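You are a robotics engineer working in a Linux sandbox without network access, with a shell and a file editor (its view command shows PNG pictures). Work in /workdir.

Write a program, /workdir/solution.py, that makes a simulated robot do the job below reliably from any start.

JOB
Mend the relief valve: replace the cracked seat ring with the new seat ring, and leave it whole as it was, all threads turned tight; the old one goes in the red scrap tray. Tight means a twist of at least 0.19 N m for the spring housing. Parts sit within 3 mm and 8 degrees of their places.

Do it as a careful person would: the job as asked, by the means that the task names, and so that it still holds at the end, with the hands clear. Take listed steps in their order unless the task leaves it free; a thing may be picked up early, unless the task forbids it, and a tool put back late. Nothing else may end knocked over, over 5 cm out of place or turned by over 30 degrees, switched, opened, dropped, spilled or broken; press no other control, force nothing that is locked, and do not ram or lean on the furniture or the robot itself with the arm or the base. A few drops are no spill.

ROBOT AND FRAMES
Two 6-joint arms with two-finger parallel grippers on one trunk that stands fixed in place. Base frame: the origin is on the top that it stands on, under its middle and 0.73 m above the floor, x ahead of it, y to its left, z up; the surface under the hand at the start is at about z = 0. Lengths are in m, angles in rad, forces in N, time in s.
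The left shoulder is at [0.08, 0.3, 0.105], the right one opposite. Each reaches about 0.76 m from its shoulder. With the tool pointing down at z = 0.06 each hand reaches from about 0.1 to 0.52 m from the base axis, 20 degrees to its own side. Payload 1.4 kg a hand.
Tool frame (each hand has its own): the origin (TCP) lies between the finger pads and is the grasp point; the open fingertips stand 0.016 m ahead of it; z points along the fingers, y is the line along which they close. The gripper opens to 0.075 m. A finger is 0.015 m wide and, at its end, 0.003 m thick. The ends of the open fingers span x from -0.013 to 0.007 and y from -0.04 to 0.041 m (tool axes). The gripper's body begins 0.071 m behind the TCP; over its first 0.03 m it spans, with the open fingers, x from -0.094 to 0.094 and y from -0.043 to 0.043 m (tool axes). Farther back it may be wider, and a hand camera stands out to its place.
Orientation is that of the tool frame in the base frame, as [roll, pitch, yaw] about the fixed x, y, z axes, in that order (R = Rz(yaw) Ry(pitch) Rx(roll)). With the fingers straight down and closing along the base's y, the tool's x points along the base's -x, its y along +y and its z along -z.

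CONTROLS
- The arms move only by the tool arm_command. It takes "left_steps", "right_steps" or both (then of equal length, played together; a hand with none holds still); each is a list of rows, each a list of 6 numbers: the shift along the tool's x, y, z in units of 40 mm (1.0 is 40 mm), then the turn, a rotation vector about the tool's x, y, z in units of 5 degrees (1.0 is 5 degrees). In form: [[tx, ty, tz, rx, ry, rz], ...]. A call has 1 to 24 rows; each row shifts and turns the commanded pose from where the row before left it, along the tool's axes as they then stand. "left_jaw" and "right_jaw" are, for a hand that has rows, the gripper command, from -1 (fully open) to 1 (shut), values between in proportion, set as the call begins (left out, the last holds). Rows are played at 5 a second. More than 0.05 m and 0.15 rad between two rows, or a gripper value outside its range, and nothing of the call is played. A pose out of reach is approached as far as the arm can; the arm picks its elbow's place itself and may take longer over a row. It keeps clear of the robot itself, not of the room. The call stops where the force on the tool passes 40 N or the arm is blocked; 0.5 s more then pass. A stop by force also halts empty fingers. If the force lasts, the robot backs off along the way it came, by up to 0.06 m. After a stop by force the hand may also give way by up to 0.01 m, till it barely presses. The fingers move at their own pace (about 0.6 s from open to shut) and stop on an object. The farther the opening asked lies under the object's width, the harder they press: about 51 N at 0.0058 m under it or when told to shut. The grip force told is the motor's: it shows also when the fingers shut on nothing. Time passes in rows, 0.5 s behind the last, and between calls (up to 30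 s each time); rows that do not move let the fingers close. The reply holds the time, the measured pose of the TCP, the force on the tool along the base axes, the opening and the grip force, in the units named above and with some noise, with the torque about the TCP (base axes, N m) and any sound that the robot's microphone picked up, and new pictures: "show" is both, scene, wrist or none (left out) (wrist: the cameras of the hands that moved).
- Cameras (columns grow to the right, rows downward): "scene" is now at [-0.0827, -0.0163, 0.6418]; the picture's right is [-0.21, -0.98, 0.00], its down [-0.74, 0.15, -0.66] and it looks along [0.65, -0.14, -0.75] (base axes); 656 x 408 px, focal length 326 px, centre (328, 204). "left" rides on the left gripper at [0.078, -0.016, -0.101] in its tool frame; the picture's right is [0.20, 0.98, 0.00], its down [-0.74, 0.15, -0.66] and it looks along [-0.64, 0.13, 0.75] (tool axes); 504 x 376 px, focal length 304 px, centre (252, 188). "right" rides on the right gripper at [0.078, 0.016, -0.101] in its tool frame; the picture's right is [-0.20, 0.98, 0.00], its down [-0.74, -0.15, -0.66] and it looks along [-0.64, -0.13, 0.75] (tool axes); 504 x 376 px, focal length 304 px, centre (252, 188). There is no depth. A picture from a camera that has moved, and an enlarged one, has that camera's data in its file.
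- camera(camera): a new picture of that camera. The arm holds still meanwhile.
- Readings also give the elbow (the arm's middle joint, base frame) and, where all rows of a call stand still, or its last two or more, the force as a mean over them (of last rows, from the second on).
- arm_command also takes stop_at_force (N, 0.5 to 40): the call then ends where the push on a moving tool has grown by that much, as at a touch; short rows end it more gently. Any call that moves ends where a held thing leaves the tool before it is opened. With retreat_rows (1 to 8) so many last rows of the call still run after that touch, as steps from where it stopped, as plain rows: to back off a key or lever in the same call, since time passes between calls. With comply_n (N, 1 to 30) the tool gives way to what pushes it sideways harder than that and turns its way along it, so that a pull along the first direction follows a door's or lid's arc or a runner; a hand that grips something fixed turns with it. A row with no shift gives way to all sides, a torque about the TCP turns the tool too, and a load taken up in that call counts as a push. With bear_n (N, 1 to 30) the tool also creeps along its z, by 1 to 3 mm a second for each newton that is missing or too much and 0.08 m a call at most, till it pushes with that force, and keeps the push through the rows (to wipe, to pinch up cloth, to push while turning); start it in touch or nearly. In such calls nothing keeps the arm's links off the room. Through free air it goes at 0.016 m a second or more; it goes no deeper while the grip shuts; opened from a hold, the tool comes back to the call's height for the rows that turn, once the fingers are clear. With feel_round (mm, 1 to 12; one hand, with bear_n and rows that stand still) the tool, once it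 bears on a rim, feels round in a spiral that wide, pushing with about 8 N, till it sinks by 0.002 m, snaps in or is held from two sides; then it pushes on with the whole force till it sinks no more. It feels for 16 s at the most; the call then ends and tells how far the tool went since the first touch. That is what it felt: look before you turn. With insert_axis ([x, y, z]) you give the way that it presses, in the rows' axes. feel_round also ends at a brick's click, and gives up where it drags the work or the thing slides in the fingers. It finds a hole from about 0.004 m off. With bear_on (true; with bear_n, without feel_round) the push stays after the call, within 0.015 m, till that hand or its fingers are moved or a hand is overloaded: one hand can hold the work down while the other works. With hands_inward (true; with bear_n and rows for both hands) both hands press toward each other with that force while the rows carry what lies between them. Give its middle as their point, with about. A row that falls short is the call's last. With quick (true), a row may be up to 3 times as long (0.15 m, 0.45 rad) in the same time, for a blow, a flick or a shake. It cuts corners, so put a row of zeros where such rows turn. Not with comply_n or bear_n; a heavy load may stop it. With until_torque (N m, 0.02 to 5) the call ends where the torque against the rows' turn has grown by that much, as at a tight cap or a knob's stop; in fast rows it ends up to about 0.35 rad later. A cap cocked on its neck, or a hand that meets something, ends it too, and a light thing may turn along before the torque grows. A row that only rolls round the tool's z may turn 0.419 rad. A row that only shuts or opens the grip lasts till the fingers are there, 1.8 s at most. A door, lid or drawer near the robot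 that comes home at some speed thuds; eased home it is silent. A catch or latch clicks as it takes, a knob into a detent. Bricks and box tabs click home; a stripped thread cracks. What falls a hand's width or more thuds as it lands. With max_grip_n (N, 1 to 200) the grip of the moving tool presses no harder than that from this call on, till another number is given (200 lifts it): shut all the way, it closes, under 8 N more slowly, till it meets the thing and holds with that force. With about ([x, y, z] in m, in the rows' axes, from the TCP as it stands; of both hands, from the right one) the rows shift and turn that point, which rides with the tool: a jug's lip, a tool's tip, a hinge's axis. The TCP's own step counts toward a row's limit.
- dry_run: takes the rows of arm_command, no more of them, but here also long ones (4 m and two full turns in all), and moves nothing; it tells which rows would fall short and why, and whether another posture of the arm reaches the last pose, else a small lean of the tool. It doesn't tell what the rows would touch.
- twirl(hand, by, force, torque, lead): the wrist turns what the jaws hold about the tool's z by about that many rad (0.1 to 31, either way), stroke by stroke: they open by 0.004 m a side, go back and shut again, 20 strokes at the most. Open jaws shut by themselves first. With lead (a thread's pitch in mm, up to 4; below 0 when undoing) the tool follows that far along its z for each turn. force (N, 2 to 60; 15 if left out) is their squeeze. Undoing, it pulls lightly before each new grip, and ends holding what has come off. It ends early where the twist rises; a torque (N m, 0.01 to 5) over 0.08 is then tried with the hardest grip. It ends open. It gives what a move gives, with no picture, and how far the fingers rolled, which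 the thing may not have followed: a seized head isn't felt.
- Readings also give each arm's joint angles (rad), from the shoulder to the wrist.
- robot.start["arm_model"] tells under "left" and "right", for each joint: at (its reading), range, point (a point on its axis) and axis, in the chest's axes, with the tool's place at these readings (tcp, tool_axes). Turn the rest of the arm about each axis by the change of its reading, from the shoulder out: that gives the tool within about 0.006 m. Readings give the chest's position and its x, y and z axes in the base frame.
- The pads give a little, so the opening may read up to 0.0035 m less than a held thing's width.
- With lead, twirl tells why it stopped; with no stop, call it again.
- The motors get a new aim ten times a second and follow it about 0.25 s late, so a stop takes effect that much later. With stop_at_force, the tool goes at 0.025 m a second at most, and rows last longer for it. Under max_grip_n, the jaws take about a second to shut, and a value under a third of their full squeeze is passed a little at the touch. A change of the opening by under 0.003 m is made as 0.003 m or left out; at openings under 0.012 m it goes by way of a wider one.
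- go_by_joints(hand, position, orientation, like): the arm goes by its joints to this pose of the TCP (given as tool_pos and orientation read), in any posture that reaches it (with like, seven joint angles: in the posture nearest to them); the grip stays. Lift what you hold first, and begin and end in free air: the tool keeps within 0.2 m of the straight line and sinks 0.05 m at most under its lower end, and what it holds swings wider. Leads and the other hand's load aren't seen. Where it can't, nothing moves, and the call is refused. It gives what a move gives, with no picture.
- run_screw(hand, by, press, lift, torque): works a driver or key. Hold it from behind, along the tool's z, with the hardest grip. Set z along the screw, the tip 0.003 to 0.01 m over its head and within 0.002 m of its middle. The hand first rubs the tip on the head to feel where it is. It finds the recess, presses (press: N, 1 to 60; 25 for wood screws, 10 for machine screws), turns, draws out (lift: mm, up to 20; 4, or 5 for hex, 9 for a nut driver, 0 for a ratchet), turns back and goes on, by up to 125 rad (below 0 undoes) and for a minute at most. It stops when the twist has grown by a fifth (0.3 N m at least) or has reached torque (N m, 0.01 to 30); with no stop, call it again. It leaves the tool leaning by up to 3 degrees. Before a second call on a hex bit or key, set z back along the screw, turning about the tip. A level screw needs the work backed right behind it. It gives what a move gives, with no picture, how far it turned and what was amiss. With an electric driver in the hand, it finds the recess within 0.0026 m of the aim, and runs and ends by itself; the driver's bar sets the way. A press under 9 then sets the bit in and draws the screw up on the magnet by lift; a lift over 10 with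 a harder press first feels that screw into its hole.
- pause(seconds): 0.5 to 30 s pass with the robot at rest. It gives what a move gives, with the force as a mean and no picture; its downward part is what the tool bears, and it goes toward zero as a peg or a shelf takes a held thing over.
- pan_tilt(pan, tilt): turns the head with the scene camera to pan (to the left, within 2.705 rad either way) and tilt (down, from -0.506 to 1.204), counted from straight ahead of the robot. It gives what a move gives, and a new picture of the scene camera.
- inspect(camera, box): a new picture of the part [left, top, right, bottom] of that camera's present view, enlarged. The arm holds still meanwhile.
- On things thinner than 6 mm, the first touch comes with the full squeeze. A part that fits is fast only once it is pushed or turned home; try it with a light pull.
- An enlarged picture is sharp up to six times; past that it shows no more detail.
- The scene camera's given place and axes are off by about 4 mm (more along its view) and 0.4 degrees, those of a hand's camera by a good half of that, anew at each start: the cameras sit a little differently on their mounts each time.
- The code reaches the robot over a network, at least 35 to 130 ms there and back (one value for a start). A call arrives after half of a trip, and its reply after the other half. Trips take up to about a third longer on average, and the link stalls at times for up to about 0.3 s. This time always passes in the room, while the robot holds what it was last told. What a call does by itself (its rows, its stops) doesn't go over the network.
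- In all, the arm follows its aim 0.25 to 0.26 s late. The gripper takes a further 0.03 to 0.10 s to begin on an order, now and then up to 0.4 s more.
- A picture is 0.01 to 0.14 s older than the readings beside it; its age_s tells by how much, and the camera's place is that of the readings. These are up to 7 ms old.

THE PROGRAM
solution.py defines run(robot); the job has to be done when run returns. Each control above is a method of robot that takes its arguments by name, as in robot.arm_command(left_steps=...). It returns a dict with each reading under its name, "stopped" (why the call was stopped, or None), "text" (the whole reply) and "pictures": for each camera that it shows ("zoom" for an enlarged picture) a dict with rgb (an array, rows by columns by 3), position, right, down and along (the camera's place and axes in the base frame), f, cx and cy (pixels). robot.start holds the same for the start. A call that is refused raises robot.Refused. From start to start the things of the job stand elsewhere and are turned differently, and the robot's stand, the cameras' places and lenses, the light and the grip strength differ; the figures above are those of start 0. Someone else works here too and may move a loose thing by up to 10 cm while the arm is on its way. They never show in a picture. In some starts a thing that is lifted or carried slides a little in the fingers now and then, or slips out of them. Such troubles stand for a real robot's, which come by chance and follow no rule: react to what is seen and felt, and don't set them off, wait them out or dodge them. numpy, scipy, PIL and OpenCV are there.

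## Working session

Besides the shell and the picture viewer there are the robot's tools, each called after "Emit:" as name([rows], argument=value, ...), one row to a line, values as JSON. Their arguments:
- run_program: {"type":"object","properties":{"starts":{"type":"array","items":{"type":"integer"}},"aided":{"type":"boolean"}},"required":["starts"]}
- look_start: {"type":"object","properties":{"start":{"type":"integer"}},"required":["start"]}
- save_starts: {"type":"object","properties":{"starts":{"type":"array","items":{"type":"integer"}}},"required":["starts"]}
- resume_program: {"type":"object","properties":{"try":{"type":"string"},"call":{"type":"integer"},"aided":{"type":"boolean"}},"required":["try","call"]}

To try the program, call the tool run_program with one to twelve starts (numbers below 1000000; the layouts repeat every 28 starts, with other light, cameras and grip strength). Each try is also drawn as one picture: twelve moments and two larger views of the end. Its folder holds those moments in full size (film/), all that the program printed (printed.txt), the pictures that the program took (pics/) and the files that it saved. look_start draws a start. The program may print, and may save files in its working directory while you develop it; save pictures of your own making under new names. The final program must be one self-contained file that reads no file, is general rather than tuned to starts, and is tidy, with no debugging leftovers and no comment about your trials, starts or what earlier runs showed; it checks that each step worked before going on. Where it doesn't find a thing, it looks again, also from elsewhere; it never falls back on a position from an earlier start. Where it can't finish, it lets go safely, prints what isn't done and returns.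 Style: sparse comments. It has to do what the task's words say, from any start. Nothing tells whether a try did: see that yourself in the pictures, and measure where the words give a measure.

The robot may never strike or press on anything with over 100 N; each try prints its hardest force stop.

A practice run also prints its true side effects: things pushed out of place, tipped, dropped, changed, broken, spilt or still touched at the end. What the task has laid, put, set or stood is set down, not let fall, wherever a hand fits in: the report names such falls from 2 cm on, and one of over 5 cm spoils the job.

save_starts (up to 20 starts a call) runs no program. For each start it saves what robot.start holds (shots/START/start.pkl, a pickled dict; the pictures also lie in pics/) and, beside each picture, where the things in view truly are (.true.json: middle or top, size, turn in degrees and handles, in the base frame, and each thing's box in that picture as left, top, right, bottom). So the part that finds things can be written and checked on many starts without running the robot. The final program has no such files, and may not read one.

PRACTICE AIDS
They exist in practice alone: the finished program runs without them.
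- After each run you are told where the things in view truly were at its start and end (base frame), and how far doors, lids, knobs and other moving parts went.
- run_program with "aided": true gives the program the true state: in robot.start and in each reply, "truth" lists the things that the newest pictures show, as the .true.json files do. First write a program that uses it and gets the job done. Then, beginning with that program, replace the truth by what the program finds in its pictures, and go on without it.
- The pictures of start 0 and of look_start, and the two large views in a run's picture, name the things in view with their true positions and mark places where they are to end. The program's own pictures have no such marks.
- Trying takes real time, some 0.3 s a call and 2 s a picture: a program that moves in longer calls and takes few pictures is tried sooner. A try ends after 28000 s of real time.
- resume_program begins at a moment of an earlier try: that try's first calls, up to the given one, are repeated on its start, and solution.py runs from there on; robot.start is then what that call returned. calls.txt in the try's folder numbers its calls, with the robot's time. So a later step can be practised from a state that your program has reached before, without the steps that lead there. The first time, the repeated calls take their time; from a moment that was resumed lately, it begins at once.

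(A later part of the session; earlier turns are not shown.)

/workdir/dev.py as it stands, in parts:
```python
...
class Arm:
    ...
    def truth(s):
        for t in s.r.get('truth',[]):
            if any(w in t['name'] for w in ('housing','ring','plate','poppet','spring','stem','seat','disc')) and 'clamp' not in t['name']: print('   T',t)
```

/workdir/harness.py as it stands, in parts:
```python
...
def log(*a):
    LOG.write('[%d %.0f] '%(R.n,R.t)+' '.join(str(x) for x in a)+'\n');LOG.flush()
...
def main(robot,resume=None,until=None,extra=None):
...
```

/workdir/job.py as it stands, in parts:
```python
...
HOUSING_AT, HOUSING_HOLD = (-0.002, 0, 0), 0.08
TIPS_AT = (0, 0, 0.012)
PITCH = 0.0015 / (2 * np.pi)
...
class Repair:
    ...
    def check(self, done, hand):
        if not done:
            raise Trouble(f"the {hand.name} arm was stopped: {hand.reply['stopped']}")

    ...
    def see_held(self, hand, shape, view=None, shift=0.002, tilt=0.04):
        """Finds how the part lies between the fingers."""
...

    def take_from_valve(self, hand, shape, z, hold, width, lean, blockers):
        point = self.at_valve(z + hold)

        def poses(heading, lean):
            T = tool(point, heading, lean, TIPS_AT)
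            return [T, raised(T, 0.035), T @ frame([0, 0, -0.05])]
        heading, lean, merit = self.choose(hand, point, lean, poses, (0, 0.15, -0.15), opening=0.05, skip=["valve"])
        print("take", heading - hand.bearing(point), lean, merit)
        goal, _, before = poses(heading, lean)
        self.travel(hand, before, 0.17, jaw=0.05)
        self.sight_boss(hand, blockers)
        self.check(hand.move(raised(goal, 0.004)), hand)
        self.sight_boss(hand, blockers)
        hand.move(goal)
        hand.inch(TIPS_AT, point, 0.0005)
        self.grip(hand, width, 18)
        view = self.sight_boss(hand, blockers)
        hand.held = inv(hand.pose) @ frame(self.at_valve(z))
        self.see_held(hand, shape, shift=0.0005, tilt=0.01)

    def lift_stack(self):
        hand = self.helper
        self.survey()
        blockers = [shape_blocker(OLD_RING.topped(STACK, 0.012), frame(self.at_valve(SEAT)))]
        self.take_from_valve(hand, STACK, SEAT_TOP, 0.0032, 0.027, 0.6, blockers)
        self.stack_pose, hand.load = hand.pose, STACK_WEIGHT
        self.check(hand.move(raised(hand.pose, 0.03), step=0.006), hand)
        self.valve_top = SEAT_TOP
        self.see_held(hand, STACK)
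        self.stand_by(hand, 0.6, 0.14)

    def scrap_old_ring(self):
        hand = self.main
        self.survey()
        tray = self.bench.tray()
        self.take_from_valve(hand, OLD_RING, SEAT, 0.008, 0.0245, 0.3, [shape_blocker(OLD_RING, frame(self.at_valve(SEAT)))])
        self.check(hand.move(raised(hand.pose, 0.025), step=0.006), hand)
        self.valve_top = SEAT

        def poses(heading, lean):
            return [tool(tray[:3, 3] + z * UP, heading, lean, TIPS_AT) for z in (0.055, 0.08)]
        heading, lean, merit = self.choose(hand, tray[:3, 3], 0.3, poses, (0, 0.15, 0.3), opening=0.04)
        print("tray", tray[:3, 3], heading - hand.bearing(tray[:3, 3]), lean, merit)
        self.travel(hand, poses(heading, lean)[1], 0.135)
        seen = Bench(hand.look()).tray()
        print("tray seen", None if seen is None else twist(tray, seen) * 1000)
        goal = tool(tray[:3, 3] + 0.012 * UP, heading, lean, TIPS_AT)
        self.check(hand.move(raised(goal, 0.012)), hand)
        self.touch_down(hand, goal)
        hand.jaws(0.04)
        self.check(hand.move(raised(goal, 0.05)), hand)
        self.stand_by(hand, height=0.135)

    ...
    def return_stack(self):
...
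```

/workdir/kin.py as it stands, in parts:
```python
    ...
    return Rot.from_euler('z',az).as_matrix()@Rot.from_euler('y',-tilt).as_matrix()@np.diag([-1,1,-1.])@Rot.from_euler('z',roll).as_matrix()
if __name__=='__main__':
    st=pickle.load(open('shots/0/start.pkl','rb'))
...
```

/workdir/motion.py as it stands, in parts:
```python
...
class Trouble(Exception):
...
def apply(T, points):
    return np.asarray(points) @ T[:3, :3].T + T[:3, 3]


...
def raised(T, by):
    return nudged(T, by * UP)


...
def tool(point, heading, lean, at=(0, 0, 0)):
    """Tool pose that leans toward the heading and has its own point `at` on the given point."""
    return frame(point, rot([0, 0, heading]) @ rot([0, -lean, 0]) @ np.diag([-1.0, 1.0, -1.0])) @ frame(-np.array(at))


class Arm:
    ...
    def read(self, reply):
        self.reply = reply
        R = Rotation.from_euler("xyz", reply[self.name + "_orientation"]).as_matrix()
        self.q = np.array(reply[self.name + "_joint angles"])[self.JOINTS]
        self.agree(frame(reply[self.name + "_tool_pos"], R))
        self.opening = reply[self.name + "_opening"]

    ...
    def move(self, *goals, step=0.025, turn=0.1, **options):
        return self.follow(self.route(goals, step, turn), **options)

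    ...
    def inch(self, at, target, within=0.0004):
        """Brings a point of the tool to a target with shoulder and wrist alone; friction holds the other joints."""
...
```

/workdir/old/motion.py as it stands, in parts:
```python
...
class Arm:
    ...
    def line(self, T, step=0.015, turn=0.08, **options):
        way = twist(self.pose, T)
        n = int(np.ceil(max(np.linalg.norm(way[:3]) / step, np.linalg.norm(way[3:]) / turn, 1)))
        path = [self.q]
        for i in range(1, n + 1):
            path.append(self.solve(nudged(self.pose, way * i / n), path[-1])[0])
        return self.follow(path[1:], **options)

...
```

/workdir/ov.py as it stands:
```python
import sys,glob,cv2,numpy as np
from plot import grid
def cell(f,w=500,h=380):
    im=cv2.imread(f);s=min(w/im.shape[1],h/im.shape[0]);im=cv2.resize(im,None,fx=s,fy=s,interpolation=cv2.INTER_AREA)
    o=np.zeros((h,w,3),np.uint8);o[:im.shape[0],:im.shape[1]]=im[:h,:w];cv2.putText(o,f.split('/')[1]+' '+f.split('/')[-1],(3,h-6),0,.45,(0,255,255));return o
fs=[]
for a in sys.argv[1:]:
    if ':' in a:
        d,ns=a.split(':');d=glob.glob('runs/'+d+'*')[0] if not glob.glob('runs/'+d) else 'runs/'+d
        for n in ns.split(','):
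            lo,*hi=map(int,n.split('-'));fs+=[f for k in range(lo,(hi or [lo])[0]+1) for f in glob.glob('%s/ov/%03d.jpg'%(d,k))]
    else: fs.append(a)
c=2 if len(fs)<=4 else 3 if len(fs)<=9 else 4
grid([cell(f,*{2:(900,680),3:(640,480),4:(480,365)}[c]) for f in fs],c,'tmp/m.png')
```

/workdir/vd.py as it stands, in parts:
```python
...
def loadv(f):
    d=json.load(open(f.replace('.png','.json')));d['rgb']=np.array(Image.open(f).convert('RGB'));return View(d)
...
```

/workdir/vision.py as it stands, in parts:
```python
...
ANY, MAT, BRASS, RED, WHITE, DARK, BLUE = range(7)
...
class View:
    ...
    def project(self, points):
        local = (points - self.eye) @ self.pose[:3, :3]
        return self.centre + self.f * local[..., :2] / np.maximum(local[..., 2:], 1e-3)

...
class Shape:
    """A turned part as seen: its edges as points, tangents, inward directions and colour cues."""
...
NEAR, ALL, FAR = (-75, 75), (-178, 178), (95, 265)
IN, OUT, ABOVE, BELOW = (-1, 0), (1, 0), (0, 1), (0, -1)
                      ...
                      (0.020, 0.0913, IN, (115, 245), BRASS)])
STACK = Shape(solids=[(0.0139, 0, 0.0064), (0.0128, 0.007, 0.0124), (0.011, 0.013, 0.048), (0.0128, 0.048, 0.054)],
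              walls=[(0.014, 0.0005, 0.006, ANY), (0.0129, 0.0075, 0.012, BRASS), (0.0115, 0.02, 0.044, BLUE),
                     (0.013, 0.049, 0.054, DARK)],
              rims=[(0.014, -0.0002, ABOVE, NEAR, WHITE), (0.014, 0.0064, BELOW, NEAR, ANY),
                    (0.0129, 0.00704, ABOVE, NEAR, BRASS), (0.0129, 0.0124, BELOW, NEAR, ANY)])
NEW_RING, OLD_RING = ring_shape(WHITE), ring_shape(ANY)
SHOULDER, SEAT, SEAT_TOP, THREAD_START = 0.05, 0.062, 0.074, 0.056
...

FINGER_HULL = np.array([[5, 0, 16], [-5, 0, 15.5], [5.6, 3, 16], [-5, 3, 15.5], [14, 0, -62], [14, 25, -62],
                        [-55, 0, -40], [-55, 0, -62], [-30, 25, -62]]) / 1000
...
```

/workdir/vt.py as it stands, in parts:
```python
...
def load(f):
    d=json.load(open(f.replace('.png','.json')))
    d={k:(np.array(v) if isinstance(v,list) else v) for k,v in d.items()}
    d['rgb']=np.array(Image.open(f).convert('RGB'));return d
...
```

```bash
cd /workdir && cat vd.py plot.py | head -80; python ov.py 023_start1:20,21 023_start6:21,22
```

```text
import json,pickle,glob,time
from vision import *
import vision
from plot import grid
from PIL import Image
np.set_printoptions(precision=2,suppress=True,linewidth=170)
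def loadv(f):
    d=json.load(open(f.replace('.png','.json')));d['rgb']=np.array(Image.open(f).convert('RGB'));return View(d)
def draw(v,items,s=2,txt='',crop=None):
    im=cv2.resize(v.rgb.astype(np.uint8)[:,:,::-1],None,fx=s,fy=s,interpolation=cv2.INTER_CUBIC)
    for k,it in enumerate(items):
        o=Outline(v,*it)
        for p in o.pixels: cv2.circle(im,tuple(np.rint(((p+0.5)*s-0.5)*16).astype(int)),12,[(255,0,255),(255,255,0),(0,255,0)][k%3],-1,cv2.LINE_AA,4)
    if crop is not None: im=im[crop[1]*s:crop[3]*s,crop[0]*s:crop[2]*s].copy()
    cv2.putText(im,txt,(3,14),0,.5,(0,255,255));return im
import numpy as np,cv2
def panel(series,w=620,h=300,title='',lim=None):
    im=np.full((h,w,3),255,np.uint8)
    xs=np.concatenate([s[0] for s in series]);ys=np.concatenate([s[1] for s in series])
    x0,x1,y0,y1=xs.min(),xs.max(),ys.min(),ys.max()
    if lim: y0,y1=lim
    f=lambda x,y:(int(35+(x-x0)/(x1-x0+1e-9)*(w-45)),int(h-20-(y-y0)/(y1-y0+1e-9)*(h-35)))
    for y in np.linspace(y0,y1,7):
        cv2.line(im,f(x0,y),f(x1,y),(225,225,225));cv2.putText(im,'%.3g'%y,(0,f(x0,y)[1]+4),0,0.35,(0,0,0))
    for x in np.linspace(x0,x1,7): cv2.putText(im,'%.3g'%x,(f(x,y0)[0]-10,h-4),0,0.35,(0,0,0))
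    cols=[(200,0,0),(0,0,220),(0,150,0),(0,150,200),(150,0,150),(0,0,0)]
    for k,s in enumerate(series):
        P=[f(x,y) for x,y in zip(s[0],s[1])]
        for i,p in enumerate(P):
            cv2.circle(im,p,2,cols[k%6],-1)
            if i and not(len(s)>2): cv2.line(im,P[i-1],p,cols[k%6],1,cv2.LINE_AA)
    cv2.putText(im,title,(45,12),0,0.45,(0,0,0));return im
def grid(ims,cols,out):
    ims=list(ims)
    while len(ims)%cols: ims.append(np.zeros_like(ims[0]))
    cv2.imwrite(out,np.vstack([np.hstack(ims[i:i+cols]) for i in range(0,len(ims),cols)]))
```

View /workdir/tmp/m.png

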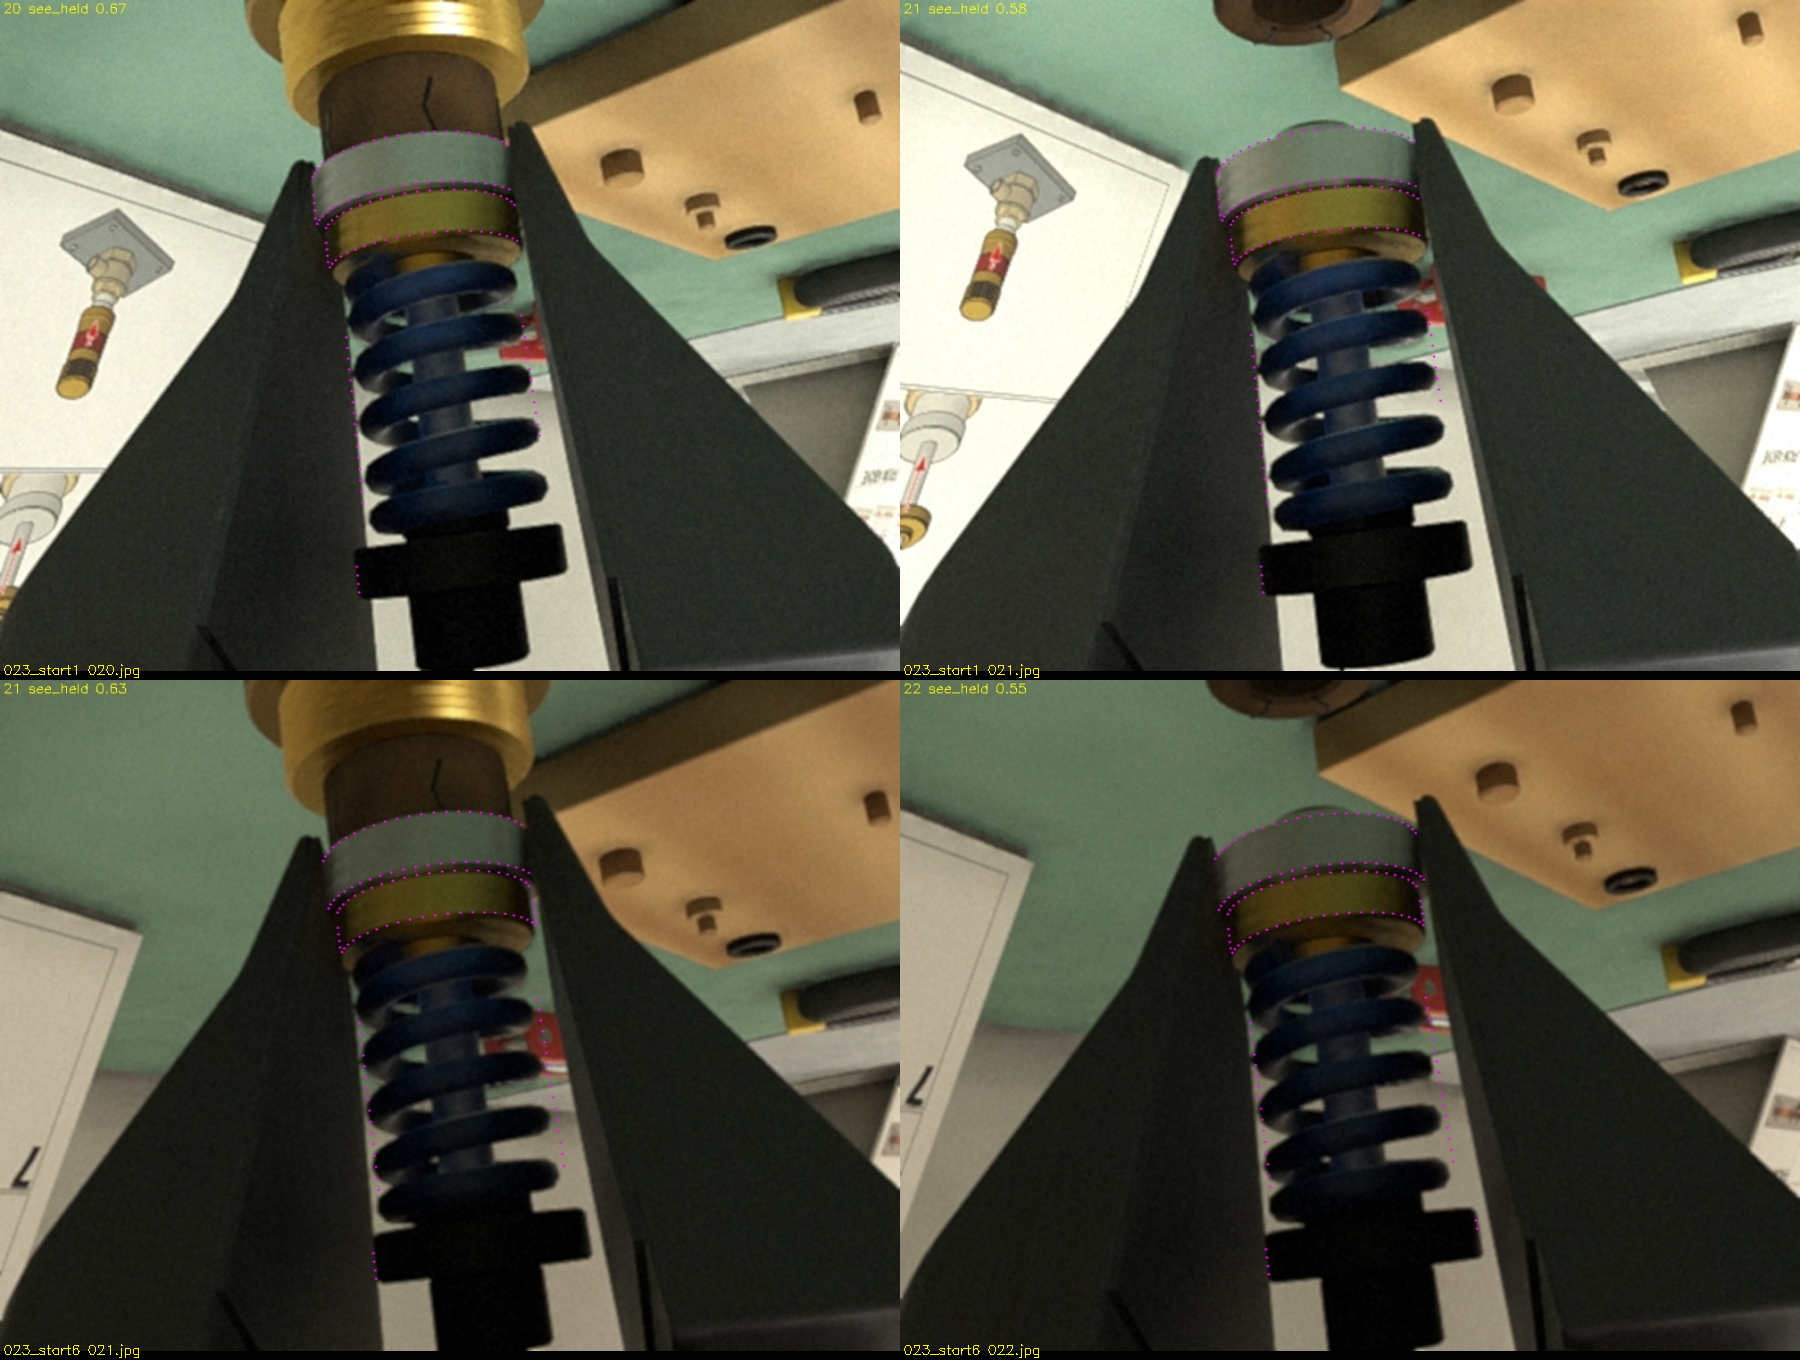

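```bash
cd /workdir && cat > side.py <<'E'
from vd import *
def side(v,pose,r=20,z0=-8,z1=68,s=14,g=0.6):
    e=apply(inv(pose),v.eye);u=np.cross(UP,e);u/=norm(u)
    R,Z=np.meshgrid(np.arange(-r*s,r*s)/s,np.arange(z1*s,z0*s,-1)/s)
    P=apply(pose,(R[...,None]*u+Z[...,None]*UP)/1e3)
    im=cv2.remap(v.rgb,v.project(P).astype(np.float32),None,cv2.INTER_CUBIC)
    im=(255*(np.clip(im,0,255)/255)**g).astype(np.uint8)[:,:,::-1].copy()
    for z in range(z0,z1):
        y=(z1-z)*s;cv2.line(im,(0,y),(20 if z%5==0 else 8,y),(255,0,255));cv2.line(im,(r*s-3,y),(r*s+3,y),(255,0,255))
        if z%5==0: cv2.putText(im,str(z),(22,y+4),0,.4,(255,0,255))
    for x in range(-r,r):
        for y in (0,14*s,(z1-z0)*s-20): cv2.line(im,((x+r)*s,y),((x+r)*s,y+(20 if x%5==0 else 8)),(255,0,255))
    print('eye',e*1e3)
    return im
def ovview(d,k,pic):
    vs,p0,sp,p1,n=pickle.load(open(f'runs/{d}/ov/{k:03d}.pkl','rb'))
    v=loadv(f'runs/{d}/pics/{pic}');v.pose=vs[0][0];assert abs(v.f-vs[0][1])<1e-3
    return v,p0,sp,p1
if __name__=='__main__':
    ims=[]
    for d,k,pic in (('023_start1',20,'160_zoom.png'),('023_start1',21,'163_zoom.png'),('023_start0',23,'160_zoom.png')):
        v,p0,sp,p1=ovview(d,k,pic);ims.append(side(v,p1))
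    cv2.imwrite('tmp/m.png',np.hstack(ims))
E
python side.py
```

```text
eye [-76.01 -99.81  47.79]
eye [-75.43 -98.99  47.77]
eye [-96.34  87.03  53.7 ]
```

View /workdir/tmp/m.png

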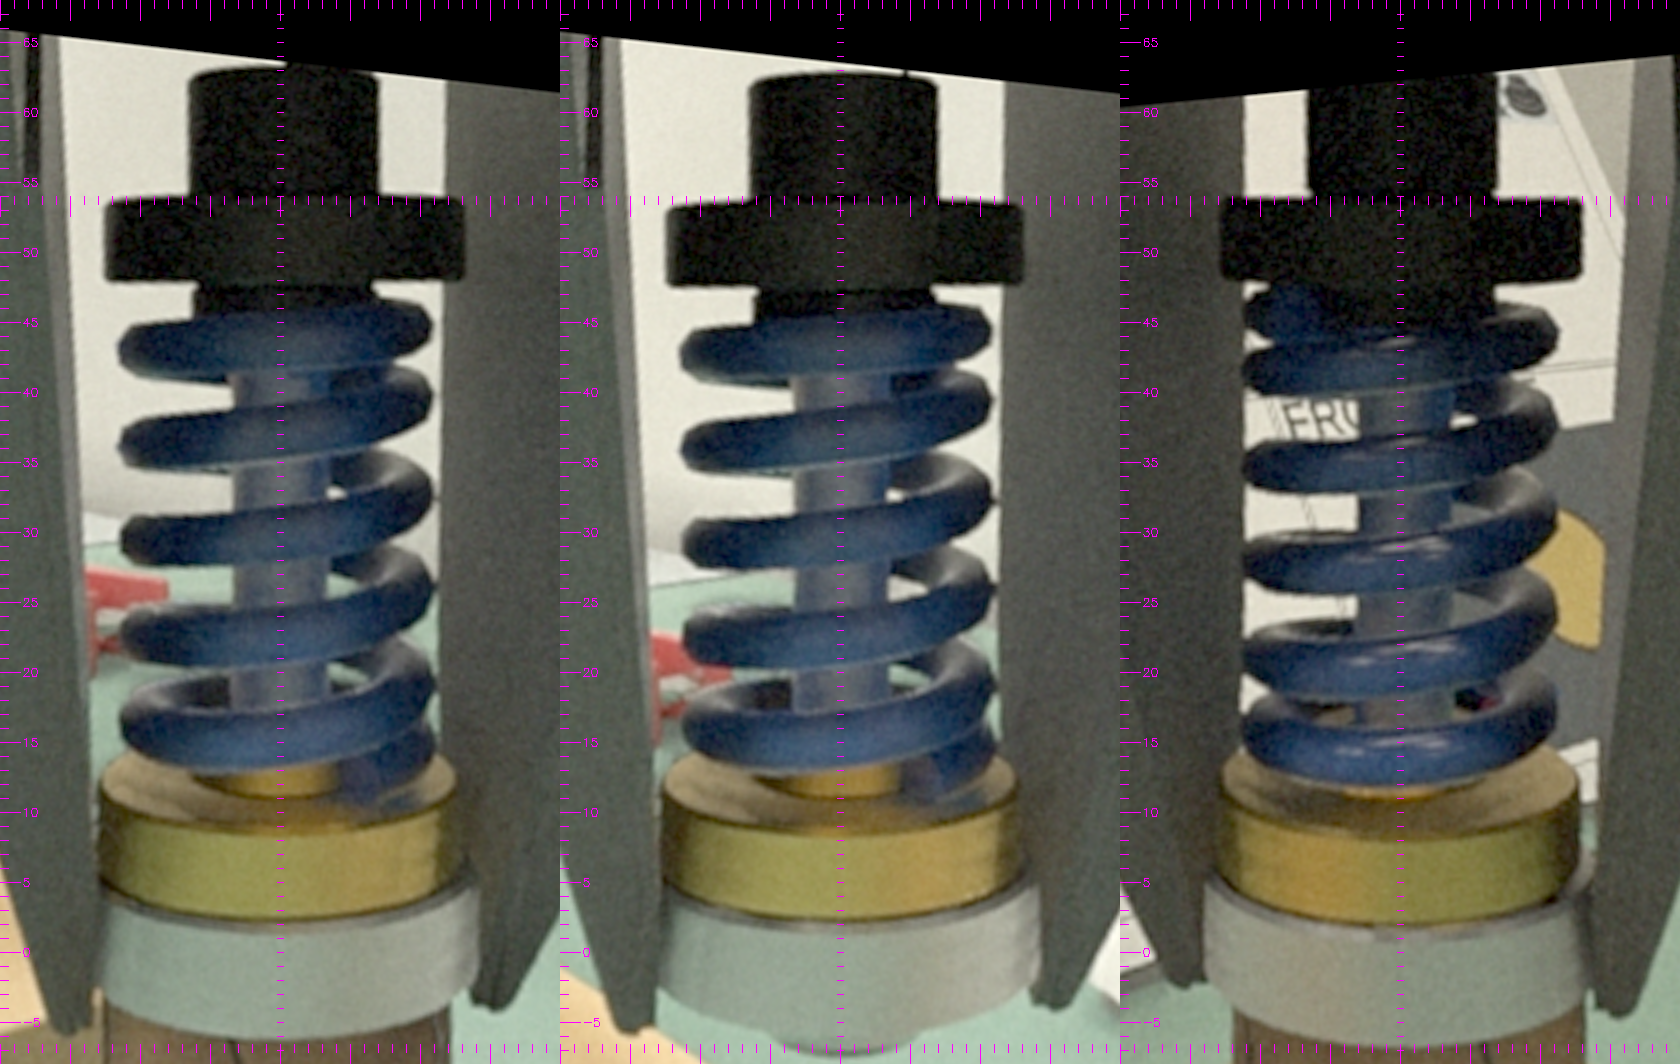

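```bash
cd /workdir && python - <<'E'
s=open('vision.py').read()
a=s.index('STACK = Shape');b=s.index('NEW_RING, OLD_RING')
s=s[:a]+'''STACK = Shape(solids=[(0.0139, 0, 0.0064), (0.0128, 0.007, 0.0124), (0.011, 0.013, 0.048), (0.0128, 0.048, 0.054),
                      (0.0066, 0.054, 0.0625)],
              walls=[(0.014, 0.0005, 0.006, ANY), (0.0129, 0.0075, 0.012, BRASS), (0.0129, 0.048, 0.054, DARK),
                     (0.00675, 0.054, 0.0625, DARK)],
              rims=[(0.014, -0.0002, ABOVE, NEAR, ANY), (0.014, 0.0064, BELOW, NEAR, ANY),
                    (0.0129, 0.00704, ABOVE, NEAR, BRASS), (0.0129, 0.0124, BELOW, NEAR, ANY)])
'''+s[b:]
s=s.replace("[14, 0, -62], [14, 25, -62]","[14, 3, -62], [14, 25, -62]")
open('vision.py','w').write(s)
s=open('job.py').read()
s=s.replace("TIPS_AT = (0, 0, 0.012)","TIPS_AT, DISC_AT = (0, 0, 0.012), (-0.002, 0, 0.0056)")
s=s.replace("def take_from_valve(self, hand, shape, z, hold, width, lean, blockers):","def take_from_valve(self, hand, shape, z, hold, at, width, lean, blockers):")
s=s.replace('''            T = tool(point, heading, lean, TIPS_AT)
            return [T, raised(T, 0.035)''','''            T = tool(point, heading, lean, at)
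            return [T, raised(T, 0.035)''')
s=s.replace("hand.inch(TIPS_AT, point, 0.0005)","hand.inch(at, point, 0.0005)")
s=s.replace("SEAT_TOP, 0.0032, 0.027","SEAT_TOP, 0.0032, DISC_AT, 0.027").replace("SEAT, 0.008, 0.0245","SEAT, 0.008, TIPS_AT, 0.0245")
s=s.replace('''        self.check(hand.move(raised(hand.pose, 0.03), step=0.006), hand)
        self.valve_top = SEAT_TOP
        self.see_held(hand, STACK)
''','''        self.check(hand.move(raised(hand.pose, 0.014), step=0.005), hand)
        self.valve_top = SEAT_TOP
        print("lifted", hand.opening, hand.reply[hand.name + "_grip_force"])
        self.see_held(hand, STACK, shift=0.003, tilt=0.1)
        if hand.opening < 0.026:
            raise Trouble("slipped")
''')
open('job.py','w').write(s)
E
cat > solution.py <<'E'
import sys
sys.path.insert(0,'/workdir')
import harness
from job import *
def extra(J,R,log):
    hand=J.helper
    def tr(tag):
        R.truth.pop('valve poppet',None);R.camera(camera=hand.name);t=R.truth.get('valve poppet')
        log('EXP',tag,'op %.1f'%(hand.opening*1e3),None if t is None else ((apply(inv(hand.pose),t['centre'])*1e3).round(0).tolist(),t['tilt'],t['centre']))
    for k in range(4):
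        J.lift_stack();tr('away')
        J.return_stack();tr('back')
def run(robot): harness.main(robot,until='park_housing',extra=extra)
E
```

```text
(no output)
```

Emit:
run_program(starts=[0,2,1,5], aided=true)

```text
start 0: the program ran to its end; ended at 358 s after 258 calls; force stops 0; side effects: none; picture: runs/029_start0/film.png
truly, at the start (base frame, m): spring housing middle [0.33, -0.02, 0.097], turned -90.0 degrees; scrap top [0.259, -0.209, 0.004], turned -99.0 degrees; small parts board middle [0.34, 0.2, 0.015], turned -90.0 degrees; red scrap tray middle [0.259, -0.209, 0.018], turned -99.0 degrees; hex key set middle [0.54, 0.4, 0.014], turned -80.0 degrees; spring clamp middle [0.369, 0.5, 0.012], turned -20.0 degrees; ear defenders middle [0.42, -0.51, 0.041], turned -78.0 degrees; relief valve leaflet middle [0.572, -0.092, 0.133], turned -87.0 degrees
truly, at the end (base frame, m): new seat ring middle [0.396, -0.013, 0.006], turned -110.0 degrees; valve poppet middle [0.331, -0.02, 0.101], turned -92.0 degrees; spring plate middle [0.33, -0.02, 0.086], turned -92.0 degrees; valve spring middle [0.33, -0.02, 0.105], turned -92.0 degrees; spring button middle [0.33, -0.02, 0.128], turned -91.0 degrees; spring housing middle [0.193, 0.009, 0.047], turned 171.0 degrees; cracked seat ring middle [0.33, -0.02, 0.068], turned -91.0 degrees; scrap top [0.259, -0.209, 0.004], turned -99.0 degrees; small parts board middle [0.34, 0.2, 0.015], turned -90.0 degrees; ear defenders middle [0.42, -0.51, 0.041], turned -78.0 degrees; red scrap tray middle [0.259, -0.209, 0.018], turned -99.0 degrees; spring clamp middle [0.369, 0.5, 0.012], turned -20.0 degrees; hex key set middle [0.54, 0.4, 0.014], turned -80.0 degrees; relief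 valve leaflet middle [0.572, -0.092, 0.133], turned -87.0 degrees

start 2: the program ran to its end; ended at 237 s after 122 calls; force stops 0; side effects: none; picture: runs/029_start2/film.png
truly, at the start (base frame, m): new seat ring middle [0.237, -0.038, 0.006], turned -57.0 degrees; spring housing middle [0.33, -0.02, 0.097], turned -90.0 degrees; scrap top [0.356, -0.222, 0.004], turned -104.0 degrees; red scrap tray middle [0.356, -0.222, 0.018], turned -104.0 degrees; small parts board middle [0.34, 0.2, 0.015], turned -90.0 degrees; hex key set middle [0.54, 0.4, 0.014], turned -80.0 degrees; spring clamp middle [0.369, 0.5, 0.012], turned -20.0 degrees; ear defenders middle [0.42, -0.51, 0.041], turned -78.0 degrees; relief valve leaflet middle [0.592, -0.131, 0.133], turned -91.0 degrees; air silencer middle [0.35, 0.705, 0.044], turned -90.0 degrees; wheel valve middle [0.261, 0.713, 0.045], turned -98.0 degrees
truly, at the end (base frame, m): new seat ring middle [0.237, -0.038, 0.006], turned -57.0 degrees; valve poppet middle [0.33, -0.021, 0.101], turned -89.0 degrees; spring plate middle [0.33, -0.021, 0.086], turned -89.0 degrees; valve spring middle [0.33, -0.021, 0.105], turned -89.0 degrees; spring housing middle [0.156, 0.051, 0.047], turned 113.0 degrees; cracked seat ring middle [0.33, -0.02, 0.068], turned -90.0 degrees; scrap top [0.356, -0.222, 0.004], turned -104.0 degrees; red scrap tray middle [0.356, -0.222, 0.018], turned -104.0 degrees; small parts board middle [0.34, 0.2, 0.015], turned -90.0 degrees; ear defenders middle [0.42, -0.51, 0.041], turned -78.0 degrees; relief valve leaflet middle [0.592, -0.131, 0.133], turned -91.0 degrees
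n extra
    J.lift_stack();tr('away')
    ~~~~~~~~~~~~^^
  File "/workdir/job.py", line 306, in lift_stack
    self.take_from_valve(hand, STACK, SEAT_TOP, 0.0032, DISC_AT, 0.027, 0.6, blockers)
    ~~~~~~~~~~~~~~~~~~~~^^^^^^^^^^^^^^^^^^^^^^^^^^^^^^^^^^^^^^^^^^^^^^^^^^^^^^^^^^^^^^
  File "/workdir/job.py", line 297, in take_from_valve
    self.grip(hand, width, 18)
    ~~~~~~~~~^^^^^^^^^^^^^^^^^
  File "/workdir/job.py", line 133, in grip
    raise Trouble(f"the {hand.name} hand holds {hand.opening * 1000:.0f} mm, not {width * 1000:.0f} mm")
motion.Trouble: the left hand holds 33 mm, not 27 mm

start 1: the program ran to its end; ended at 452 s after 365 calls; force stops 0; side effects: none; picture: runs/029_start1/film.png
truly, at the start (base frame, m): new seat ring middle [0.235, 0.106, 0.006], turned 126.0 degrees; spring housing middle [0.33, 0.18, 0.097], turned -90.0 degrees; scrap top [0.329, -0.14, 0.004], turned -97.0 degrees; ear defenders middle [0.42, -0.31, 0.041], turned -78.0 degrees; small parts board middle [0.34, 0.4, 0.015], turned -90.0 degrees; red scrap tray middle [0.329, -0.14, 0.018], turned -97.0 degrees; relief valve leaflet middle [0.56, 0.105, 0.133], turned -101.0 degrees; hex key set middle [0.54, 0.6, 0.014], turned -80.0 degrees; spring clamp middle [0.369, 0.7, 0.012], turned -20.0 degrees
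truly, at the end (base frame, m): new seat ring middle [0.235, 0.106, 0.006], turned 126.0 degrees; valve poppet middle [0.331, 0.18, 0.101], turned -88.0 degrees; spring plate middle [0.33, 0.18, 0.086], turned -88.0 degrees; valve spring middle [0.33, 0.18, 0.105], turned -88.0 degrees; spring button middle [0.331, 0.18, 0.128], turned -88.0 degrees; spring housing middle [0.349, 0.041, 0.047], turned -25.0 degrees; cracked seat ring middle [0.33, 0.18, 0.068], turned -93.0 degrees; scrap top [0.329, -0.14, 0.004], turned -97.0 degrees; ear defenders middle [0.42, -0.31, 0.041], turned -78.0 degrees; small parts board middle [0.34, 0.4, 0.015], turned -90.0 degrees; red scrap tray middle [0.329, -0.14, 0.018], turned -97.0 degrees; spring clamp middle [0.369, 0.7, 0.012], turned -20.0 degrees; hex key set middle [0.54, 0.6, 0.014], turned -80.0 degrees; relief valve leaflet middle [0.56, 0.105, 0.133], turned -101.0 degrees

start 5: the program ran to its end; ended at 364 s after 259 calls; force stops 0; side effects: none; picture: runs/029_start5/film.png
truly, at the start (base frame, m): new seat ring middle [0.251, -0.111, 0.006], turned 75.0 degrees; spring housing middle [0.33, -0.02, 0.097], turned -90.0 degrees; scrap top [0.317, -0.221, 0.004], turned -87.0 degrees; small parts board middle [0.34, 0.2, 0.015], turned -90.0 degrees; red scrap tray middle [0.317, -0.221, 0.018], turned -87.0 degrees; hex key set middle [0.54, 0.4, 0.014], turned -80.0 degrees; spring clamp middle [0.369, 0.5, 0.012], turned -20.0 degrees; ear defenders middle [0.42, -0.51, 0.041], turned -78.0 degrees; relief valve leaflet middle [0.549, 0.003, 0.133], turned -89.0 degrees
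truly, at the end (base frame, m): new seat ring middle [0.251, -0.111, 0.006], turned 75.0 degrees; valve poppet middle [0.33, -0.021, 0.101], turned -88.0 degrees; spring plate middle [0.33, -0.021, 0.086], turned -88.0 degrees; valve spring middle [0.33, -0.021, 0.105], turned -88.0 degrees; spring button middle [0.33, -0.021, 0.128], turned -90.0 degrees; spring housing middle [0.181, -0.007, 0.047], turned 50.0 degrees; cracked seat ring middle [0.33, -0.02, 0.068], turned -87.0 degrees; scrap top [0.317, -0.221, 0.004], turned -87.0 degrees; small parts board middle [0.34, 0.2, 0.015], turned -90.0 degrees; red scrap tray middle [0.317, -0.221, 0.018], turned -87.0 degrees; ear defenders middle [0.42, -0.51, 0.041], turned -78.0 degrees; spring clamp middle [0.369, 0.5, 0.012], turned -20.0 degrees; hex key set middle [0.54, 0.4, 0.014], turned -80.0 degrees; relief valve leaflet middle [0.549, 0.003, 0.133], turned -89.0 degrees
```

```bash
cd /workdir && for s in 0 2 1 5; do echo "## $s"; grep -a 'EXP\|SOUND\|STOP\|lifted\|sunk\|seated\|touch\|pull' runs/029_start$s/log.txt | cut -c1-150; done; sed -n '/== park/,$p' runs/029_start0/log.txt | head -50 | cut -c1-130
```

```text
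## 0
[74 182] pull [ 0.3  -0.34  7.9   2.04  1.95  0.49]
[80 191] touch [ 0.22  1.38  0.92  8.09 -1.16  0.75]
[98 211] lifted 0.027 15.0
[101 215] EXP away op 27.0 ([-11.0, -4.0, -20.0], 1, [0.355, 0.325, 0.16])
[121 229] sunk [-0.77 -0.48  0.21]
[123 229] seated [0.16 0.03 0.38]
[129 237] EXP back op 49.9 ([98.0, -344.0, 50.0], 0, [0.33, -0.02, 0.101])
[141 250] lifted 0.027 15.2
[144 253] EXP away op 27.0 ([-10.0, -3.0, -20.0], 1, [0.355, 0.325, 0.162])
[156 263] sunk [ 0.19 -0.79 -0.04]
[158 263] seated [ 0.1  -0.97  0.29]
[164 271] EXP back op 49.9 ([99.0, -346.0, 51.0], 0, [0.33, -0.021, 0.101])
[183 289] lifted 0.027 14.7
[186 293] EXP away op 27.0 ([-12.0, -2.0, -20.0], 0, [0.357, 0.329, 0.163])
[204 306] sunk [-0.02 -0.68  0.03]
[206 306] seated [-0.18 -0.36  0.18]
[212 315] EXP back op 50.2 ([97.0, -346.0, 46.0], 0, [0.33, -0.02, 0.101])
[229 331] lifted 0.0273 14.9
[232 335] EXP away op 27.3 ([-12.0, -3.0, -20.0], 1, [0.356, 0.327, 0.163])
[250 349] sunk [ 0.65 -0.92 -0.46]
[252 349] seated [ 0.77 -0.81  0.37]
[258 358] EXP back op 50.2 ([94.0, -344.0, 53.0], 0, [0.331, -0.02, 0.101])
## 2
[71 177] pull [-0.82 -0.3   5.52 -2.77  2.73  1.99]
[77 187] touch [-2.45 -1.37  2.13 -0.45  1.46 -0.85]
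[94 207] lifted 0.0269 15.0
[97 211] EXP away op 26.9 ([-9.0, -3.0, -16.0], 1, [0.356, 0.32, 0.157])
[107 220] sunk [ 0.82  0.4  -1.31]
[109 220] seated [ 0.23 -0.43  0.13]
[115 228] EXP back op 49.9 ([86.0, -340.0, 57.0], 0, [0.33, -0.021, 0.101])
## 1
[82 182] pull [ 0.2   0.03  7.83 -1.06  3.   -0.68]
[88 191] touch [-0.65  0.46  0.35 -0.93  0.28  6.35]
[109 215] lifted 0.0268 14.7
[112 220] EXP away op 26.8 ([-6.0, 3.0, -21.0], 0, [0.355, -0.298, 0.16])
[174 268] sunk [ 0.07 -0.65 -1.25]
[176 268] seated [ 0.9  -0.28  0.28]
[182 277] EXP back op 49.9 ([68.0, 479.0, 64.0], 0, [0.331, 0.18, 0.101])
[199 295] lifted 0.0268 15.4
[202 300] EXP away op 26.8 ([-7.0, 2.0, -20.0], 1, [0.354, -0.299, 0.16])
[251 337] sunk [-0.69  0.42 -0.98]
[253 337] seated [0.7  0.5  0.36]
[259 347] EXP back op 49.9 ([71.0, 482.0, 62.0], 0, [0.331, 0.181, 0.101])
[270 360] lifted 0.0271 15.2
[273 365] EXP away op 27.1 ([-9.0, 2.0, -22.0], 1, [0.355, -0.299, 0.161])
[280 373] sunk [ 0.19 -0.78 -0.73]
[282 373] seated [ 0.38 -0.24  0.1 ]
[288 382] EXP back op 49.9 ([69.0, 480.0, 60.0], 0, [0.33, 0.179, 0.101])
[300 396] lifted 0.0271 15.7
[303 401] EXP away op 27.1 ([-8.0, 1.0, -21.0], 2, [0.357, -0.3, 0.16])
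[357 442] sunk [-0.9   0.24 -0.24]
[359 442] seated [0.4  0.06 0.47]
[365 452] EXP back op 50.2 ([71.0, 480.0, 68.0], 0, [0.331, 0.18, 0.101])
## 5
[78 183] pull [-0.84 -0.49  5.45 -1.96  1.93  2.22]
[84 192] touch [-1.57 -1.33  0.2  -6.34  5.67  1.53]
[100 212] lifted 0.0271 14.1
[103 216] EXP away op 27.1 ([-10.0, 1.0, -20.0], 2, [0.356, 0.324, 0.162])
[134 239] sunk [ 0.05  0.34 -0.38]
[136 239] seated [ 0.11 -0.44  0.74]
[142 248] EXP back op 50.1 ([91.0, -341.0, 54.0], 0, [0.33, -0.021, 0.101])
[153 260] lifted 0.0269 16.2
[156 264] EXP away op 26.9 ([-8.0, 3.0, -18.0], 1, [0.356, 0.326, 0.158])
[168 274] sunk [ 0.54 -0.03 -0.72]
[170 274] seated [ 0.56 -0.82  0.56]
[176 282] EXP back op 49.9 ([89.0, -344.0, 51.0], 0, [0.33, -0.021, 0.101])
[187 295] lifted 0.0269 14.5
[190 298] EXP away op 26.9 ([-11.0, 2.0, -19.0], 0, [0.355, 0.327, 0.161])
[211 316] sunk [ 0.5   0.22 -0.19]
[213 316] seated [0.65 0.02 0.73]
[219 324] EXP back op 49.9 ([89.0, -341.0, 56.0], 0, [0.331, -0.02, 0.101])
[230 336] lifted 0.0269 14.4
[233 340] EXP away op 26.9 ([-9.0, 4.0, -20.0], 1, [0.356, 0.328, 0.161])
[251 355] sunk [-0.67 -1.07 -0.4 ]
[253 355] seated [ 0.31 -0.74  0.65]
[259 364] EXP back op 49.9 ([89.0, -342.0, 55.0], 0, [0.33, -0.021, 0.101])
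[74 182] == park_housing
[77 186] park [0.2  0.01 0.  ] 0.0
[79 189]   fit018 see_held sup 0.81 [ 0.6  1.7 -4.  -2.9 -0.1  0. ]
[79 189] held [34.22  0.23 75.02] axis [-0.44 -0.   -0.9 ]
[80 191] touch [ 0.22  1.38  0.92  8.09 -1.16  0.75]
[84 194]   fit019 park_housing sup 0.86 [-0.2 -0.7  2.3  0.   0.   0. ]
[84 194] parked 0.8645833333333334 [-0.16 -0.7   2.31  0.    0.    0.  ]
[86 198] take 0.0 0.6 3
[88 202]   fit020 sight_boss.s sup 0.87 [-2.7 -2.6 -0.1 -1.7  9.8 -0.6]
[90 203]   fit021 sight_boss.s sup 0.86 [-0.8 -1.2  0.4 -0.1  0.5 -0.6]
[96 210]   fit022 sight_boss.s sup 0.88 [-0.4  0.4  0.  -0.2  1.9  0.2]
[97 210]   fit023 see_held sup 0.82 [-0.2 -0.3  0.1 -3.3 -1.3  0. ]
[97 210] held [-1.1   0.33  7.5 ] axis [-0.56 -0.01 -0.83]
[98 211] lifted 0.027 15.0
[99 211]   fit024 see_held sup 0.78 [-0.1  0.1  0.  -9.  -6.1  0.1]
[99 211] held [-1.22  0.25  7.42] axis [-0.55 -0.01 -0.84]
[101 215] EXP away op 27.0 ([-11.0, -4.0, -20.0], 1, [0.355, 0.325, 0.16])
[103 219]   fit025 see_held sup 0.78 [-0.3 -0.  -0.4 -5.4  1.3 -0. ]
[103 219] held [-1.41  0.05  7.57] axis [-0.55 -0.   -0.84]
[104 219]   fit026 sight_boss.s sup 0.90 [-0.2 -0.4  0.2 -0.5  0.1 -0.7]
[106 221]   fit027 sight_boss.s sup 0.88 [ 0.2  0.3 -0.3  1.5 -0.3  0.5]
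[107 221]   fit028 see_held sup 0.77 [-0.1  0.   0.2  1.3  0.3 -0. ]
[107 221] held [-1.37  0.13  7.58] axis [-0.55 -0.   -0.84]
[107 221] miss [-1.07 -0.23 -0.83]
[109 222]   fit029 sight_boss.s sup 0.89 [ 0.8  0.3  0.5 -0.9 -1.7  2.1]
[110 222]   fit030 see_held sup 0.76 [-0.1  0.2 -0.   0.2  0.2 -0. ]
[110 222] held [-1.31  0.14  7.5 ] axis [-0.55 -0.01 -0.84]
[110 222] miss [-0.77  0.07 -0.85]
[114 224]   fit031 sight_boss.s sup 0.88 [ 0.5  0.6 -0.1  0.5  0.5  2. ]
[115 224]   fit032 see_held sup 0.79 [-0.   0.  -0.   0.3  0.8 -0. ]
[115 224] held [-1.3   0.12  7.52] axis [-0.55 -0.01 -0.84]
[115 224] miss [-0.72 -0.1  -0.92]
[118 226]   fit033 sight_boss.s sup 0.89 [ 0.3  0.2 -0.   0.4  0.1  1. ]
[119 226]   fit034 see_held sup 0.73 [-0.   0.2  0.   1.6 -0.7 -0. ]
[119 226] held [-1.2   0.22  7.41] axis [-0.55 -0.01 -0.84]
[119 226] miss [-0.16  0.63 -0.83]
[121 229] sunk [-0.77 -0.48  0.21]
[122 229]   fit035 sight_boss.s sup 0.91 [-1.2 -0.8 -0.5  0.7  0.8 -1.9]
[123 229]   fit036 see_held sup 0.83 [ 0.  -0.2 -0.1 -6.2 -3.1  0. ]
[123 229] held [-1.28  0.13  7.55] axis [-0.54 -0.01 -0.84]
[123 229] seated [0.16 0.03 0.38]
[127 233]   fit037 sight_boss.s sup 0.91 [ 0.2  0.2  0.6 -0.6 -0.6  0.9]
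[127 233]   fit038 return_stack sup 0.92 [  0.3  -0.2  -0.5 -14.3   1.3  -0.4]
[129 237] EXP back op 49.9 ([98.0, -344.0, 50.0], 0, [0.33, -0.02, 0.101])
[130 237] take 0.0 0.6 3
[132 241]   fit039 sight_boss.s sup 0.87 [ 0.2  0.3 -0.1  1.1  0.1 -0.2]
[134 242]   fit040 sight_boss.s sup 0.84 [ 1.2  0.5 -0.1 -0.3 -0.7  3.7]
[139 248]   fit041 sight_boss.s sup 0.89 [-1.3 -0.7  0.  -0.3  0.4 -2.2]
[140 248]   fit042 see_held sup 0.85 [ 0.4  0.8  0.  -4.7  1.6 -0. ]
[140 248] held [ 0.73 -0.02  7.38] axis [-0.57  0.01 -0.82]
```

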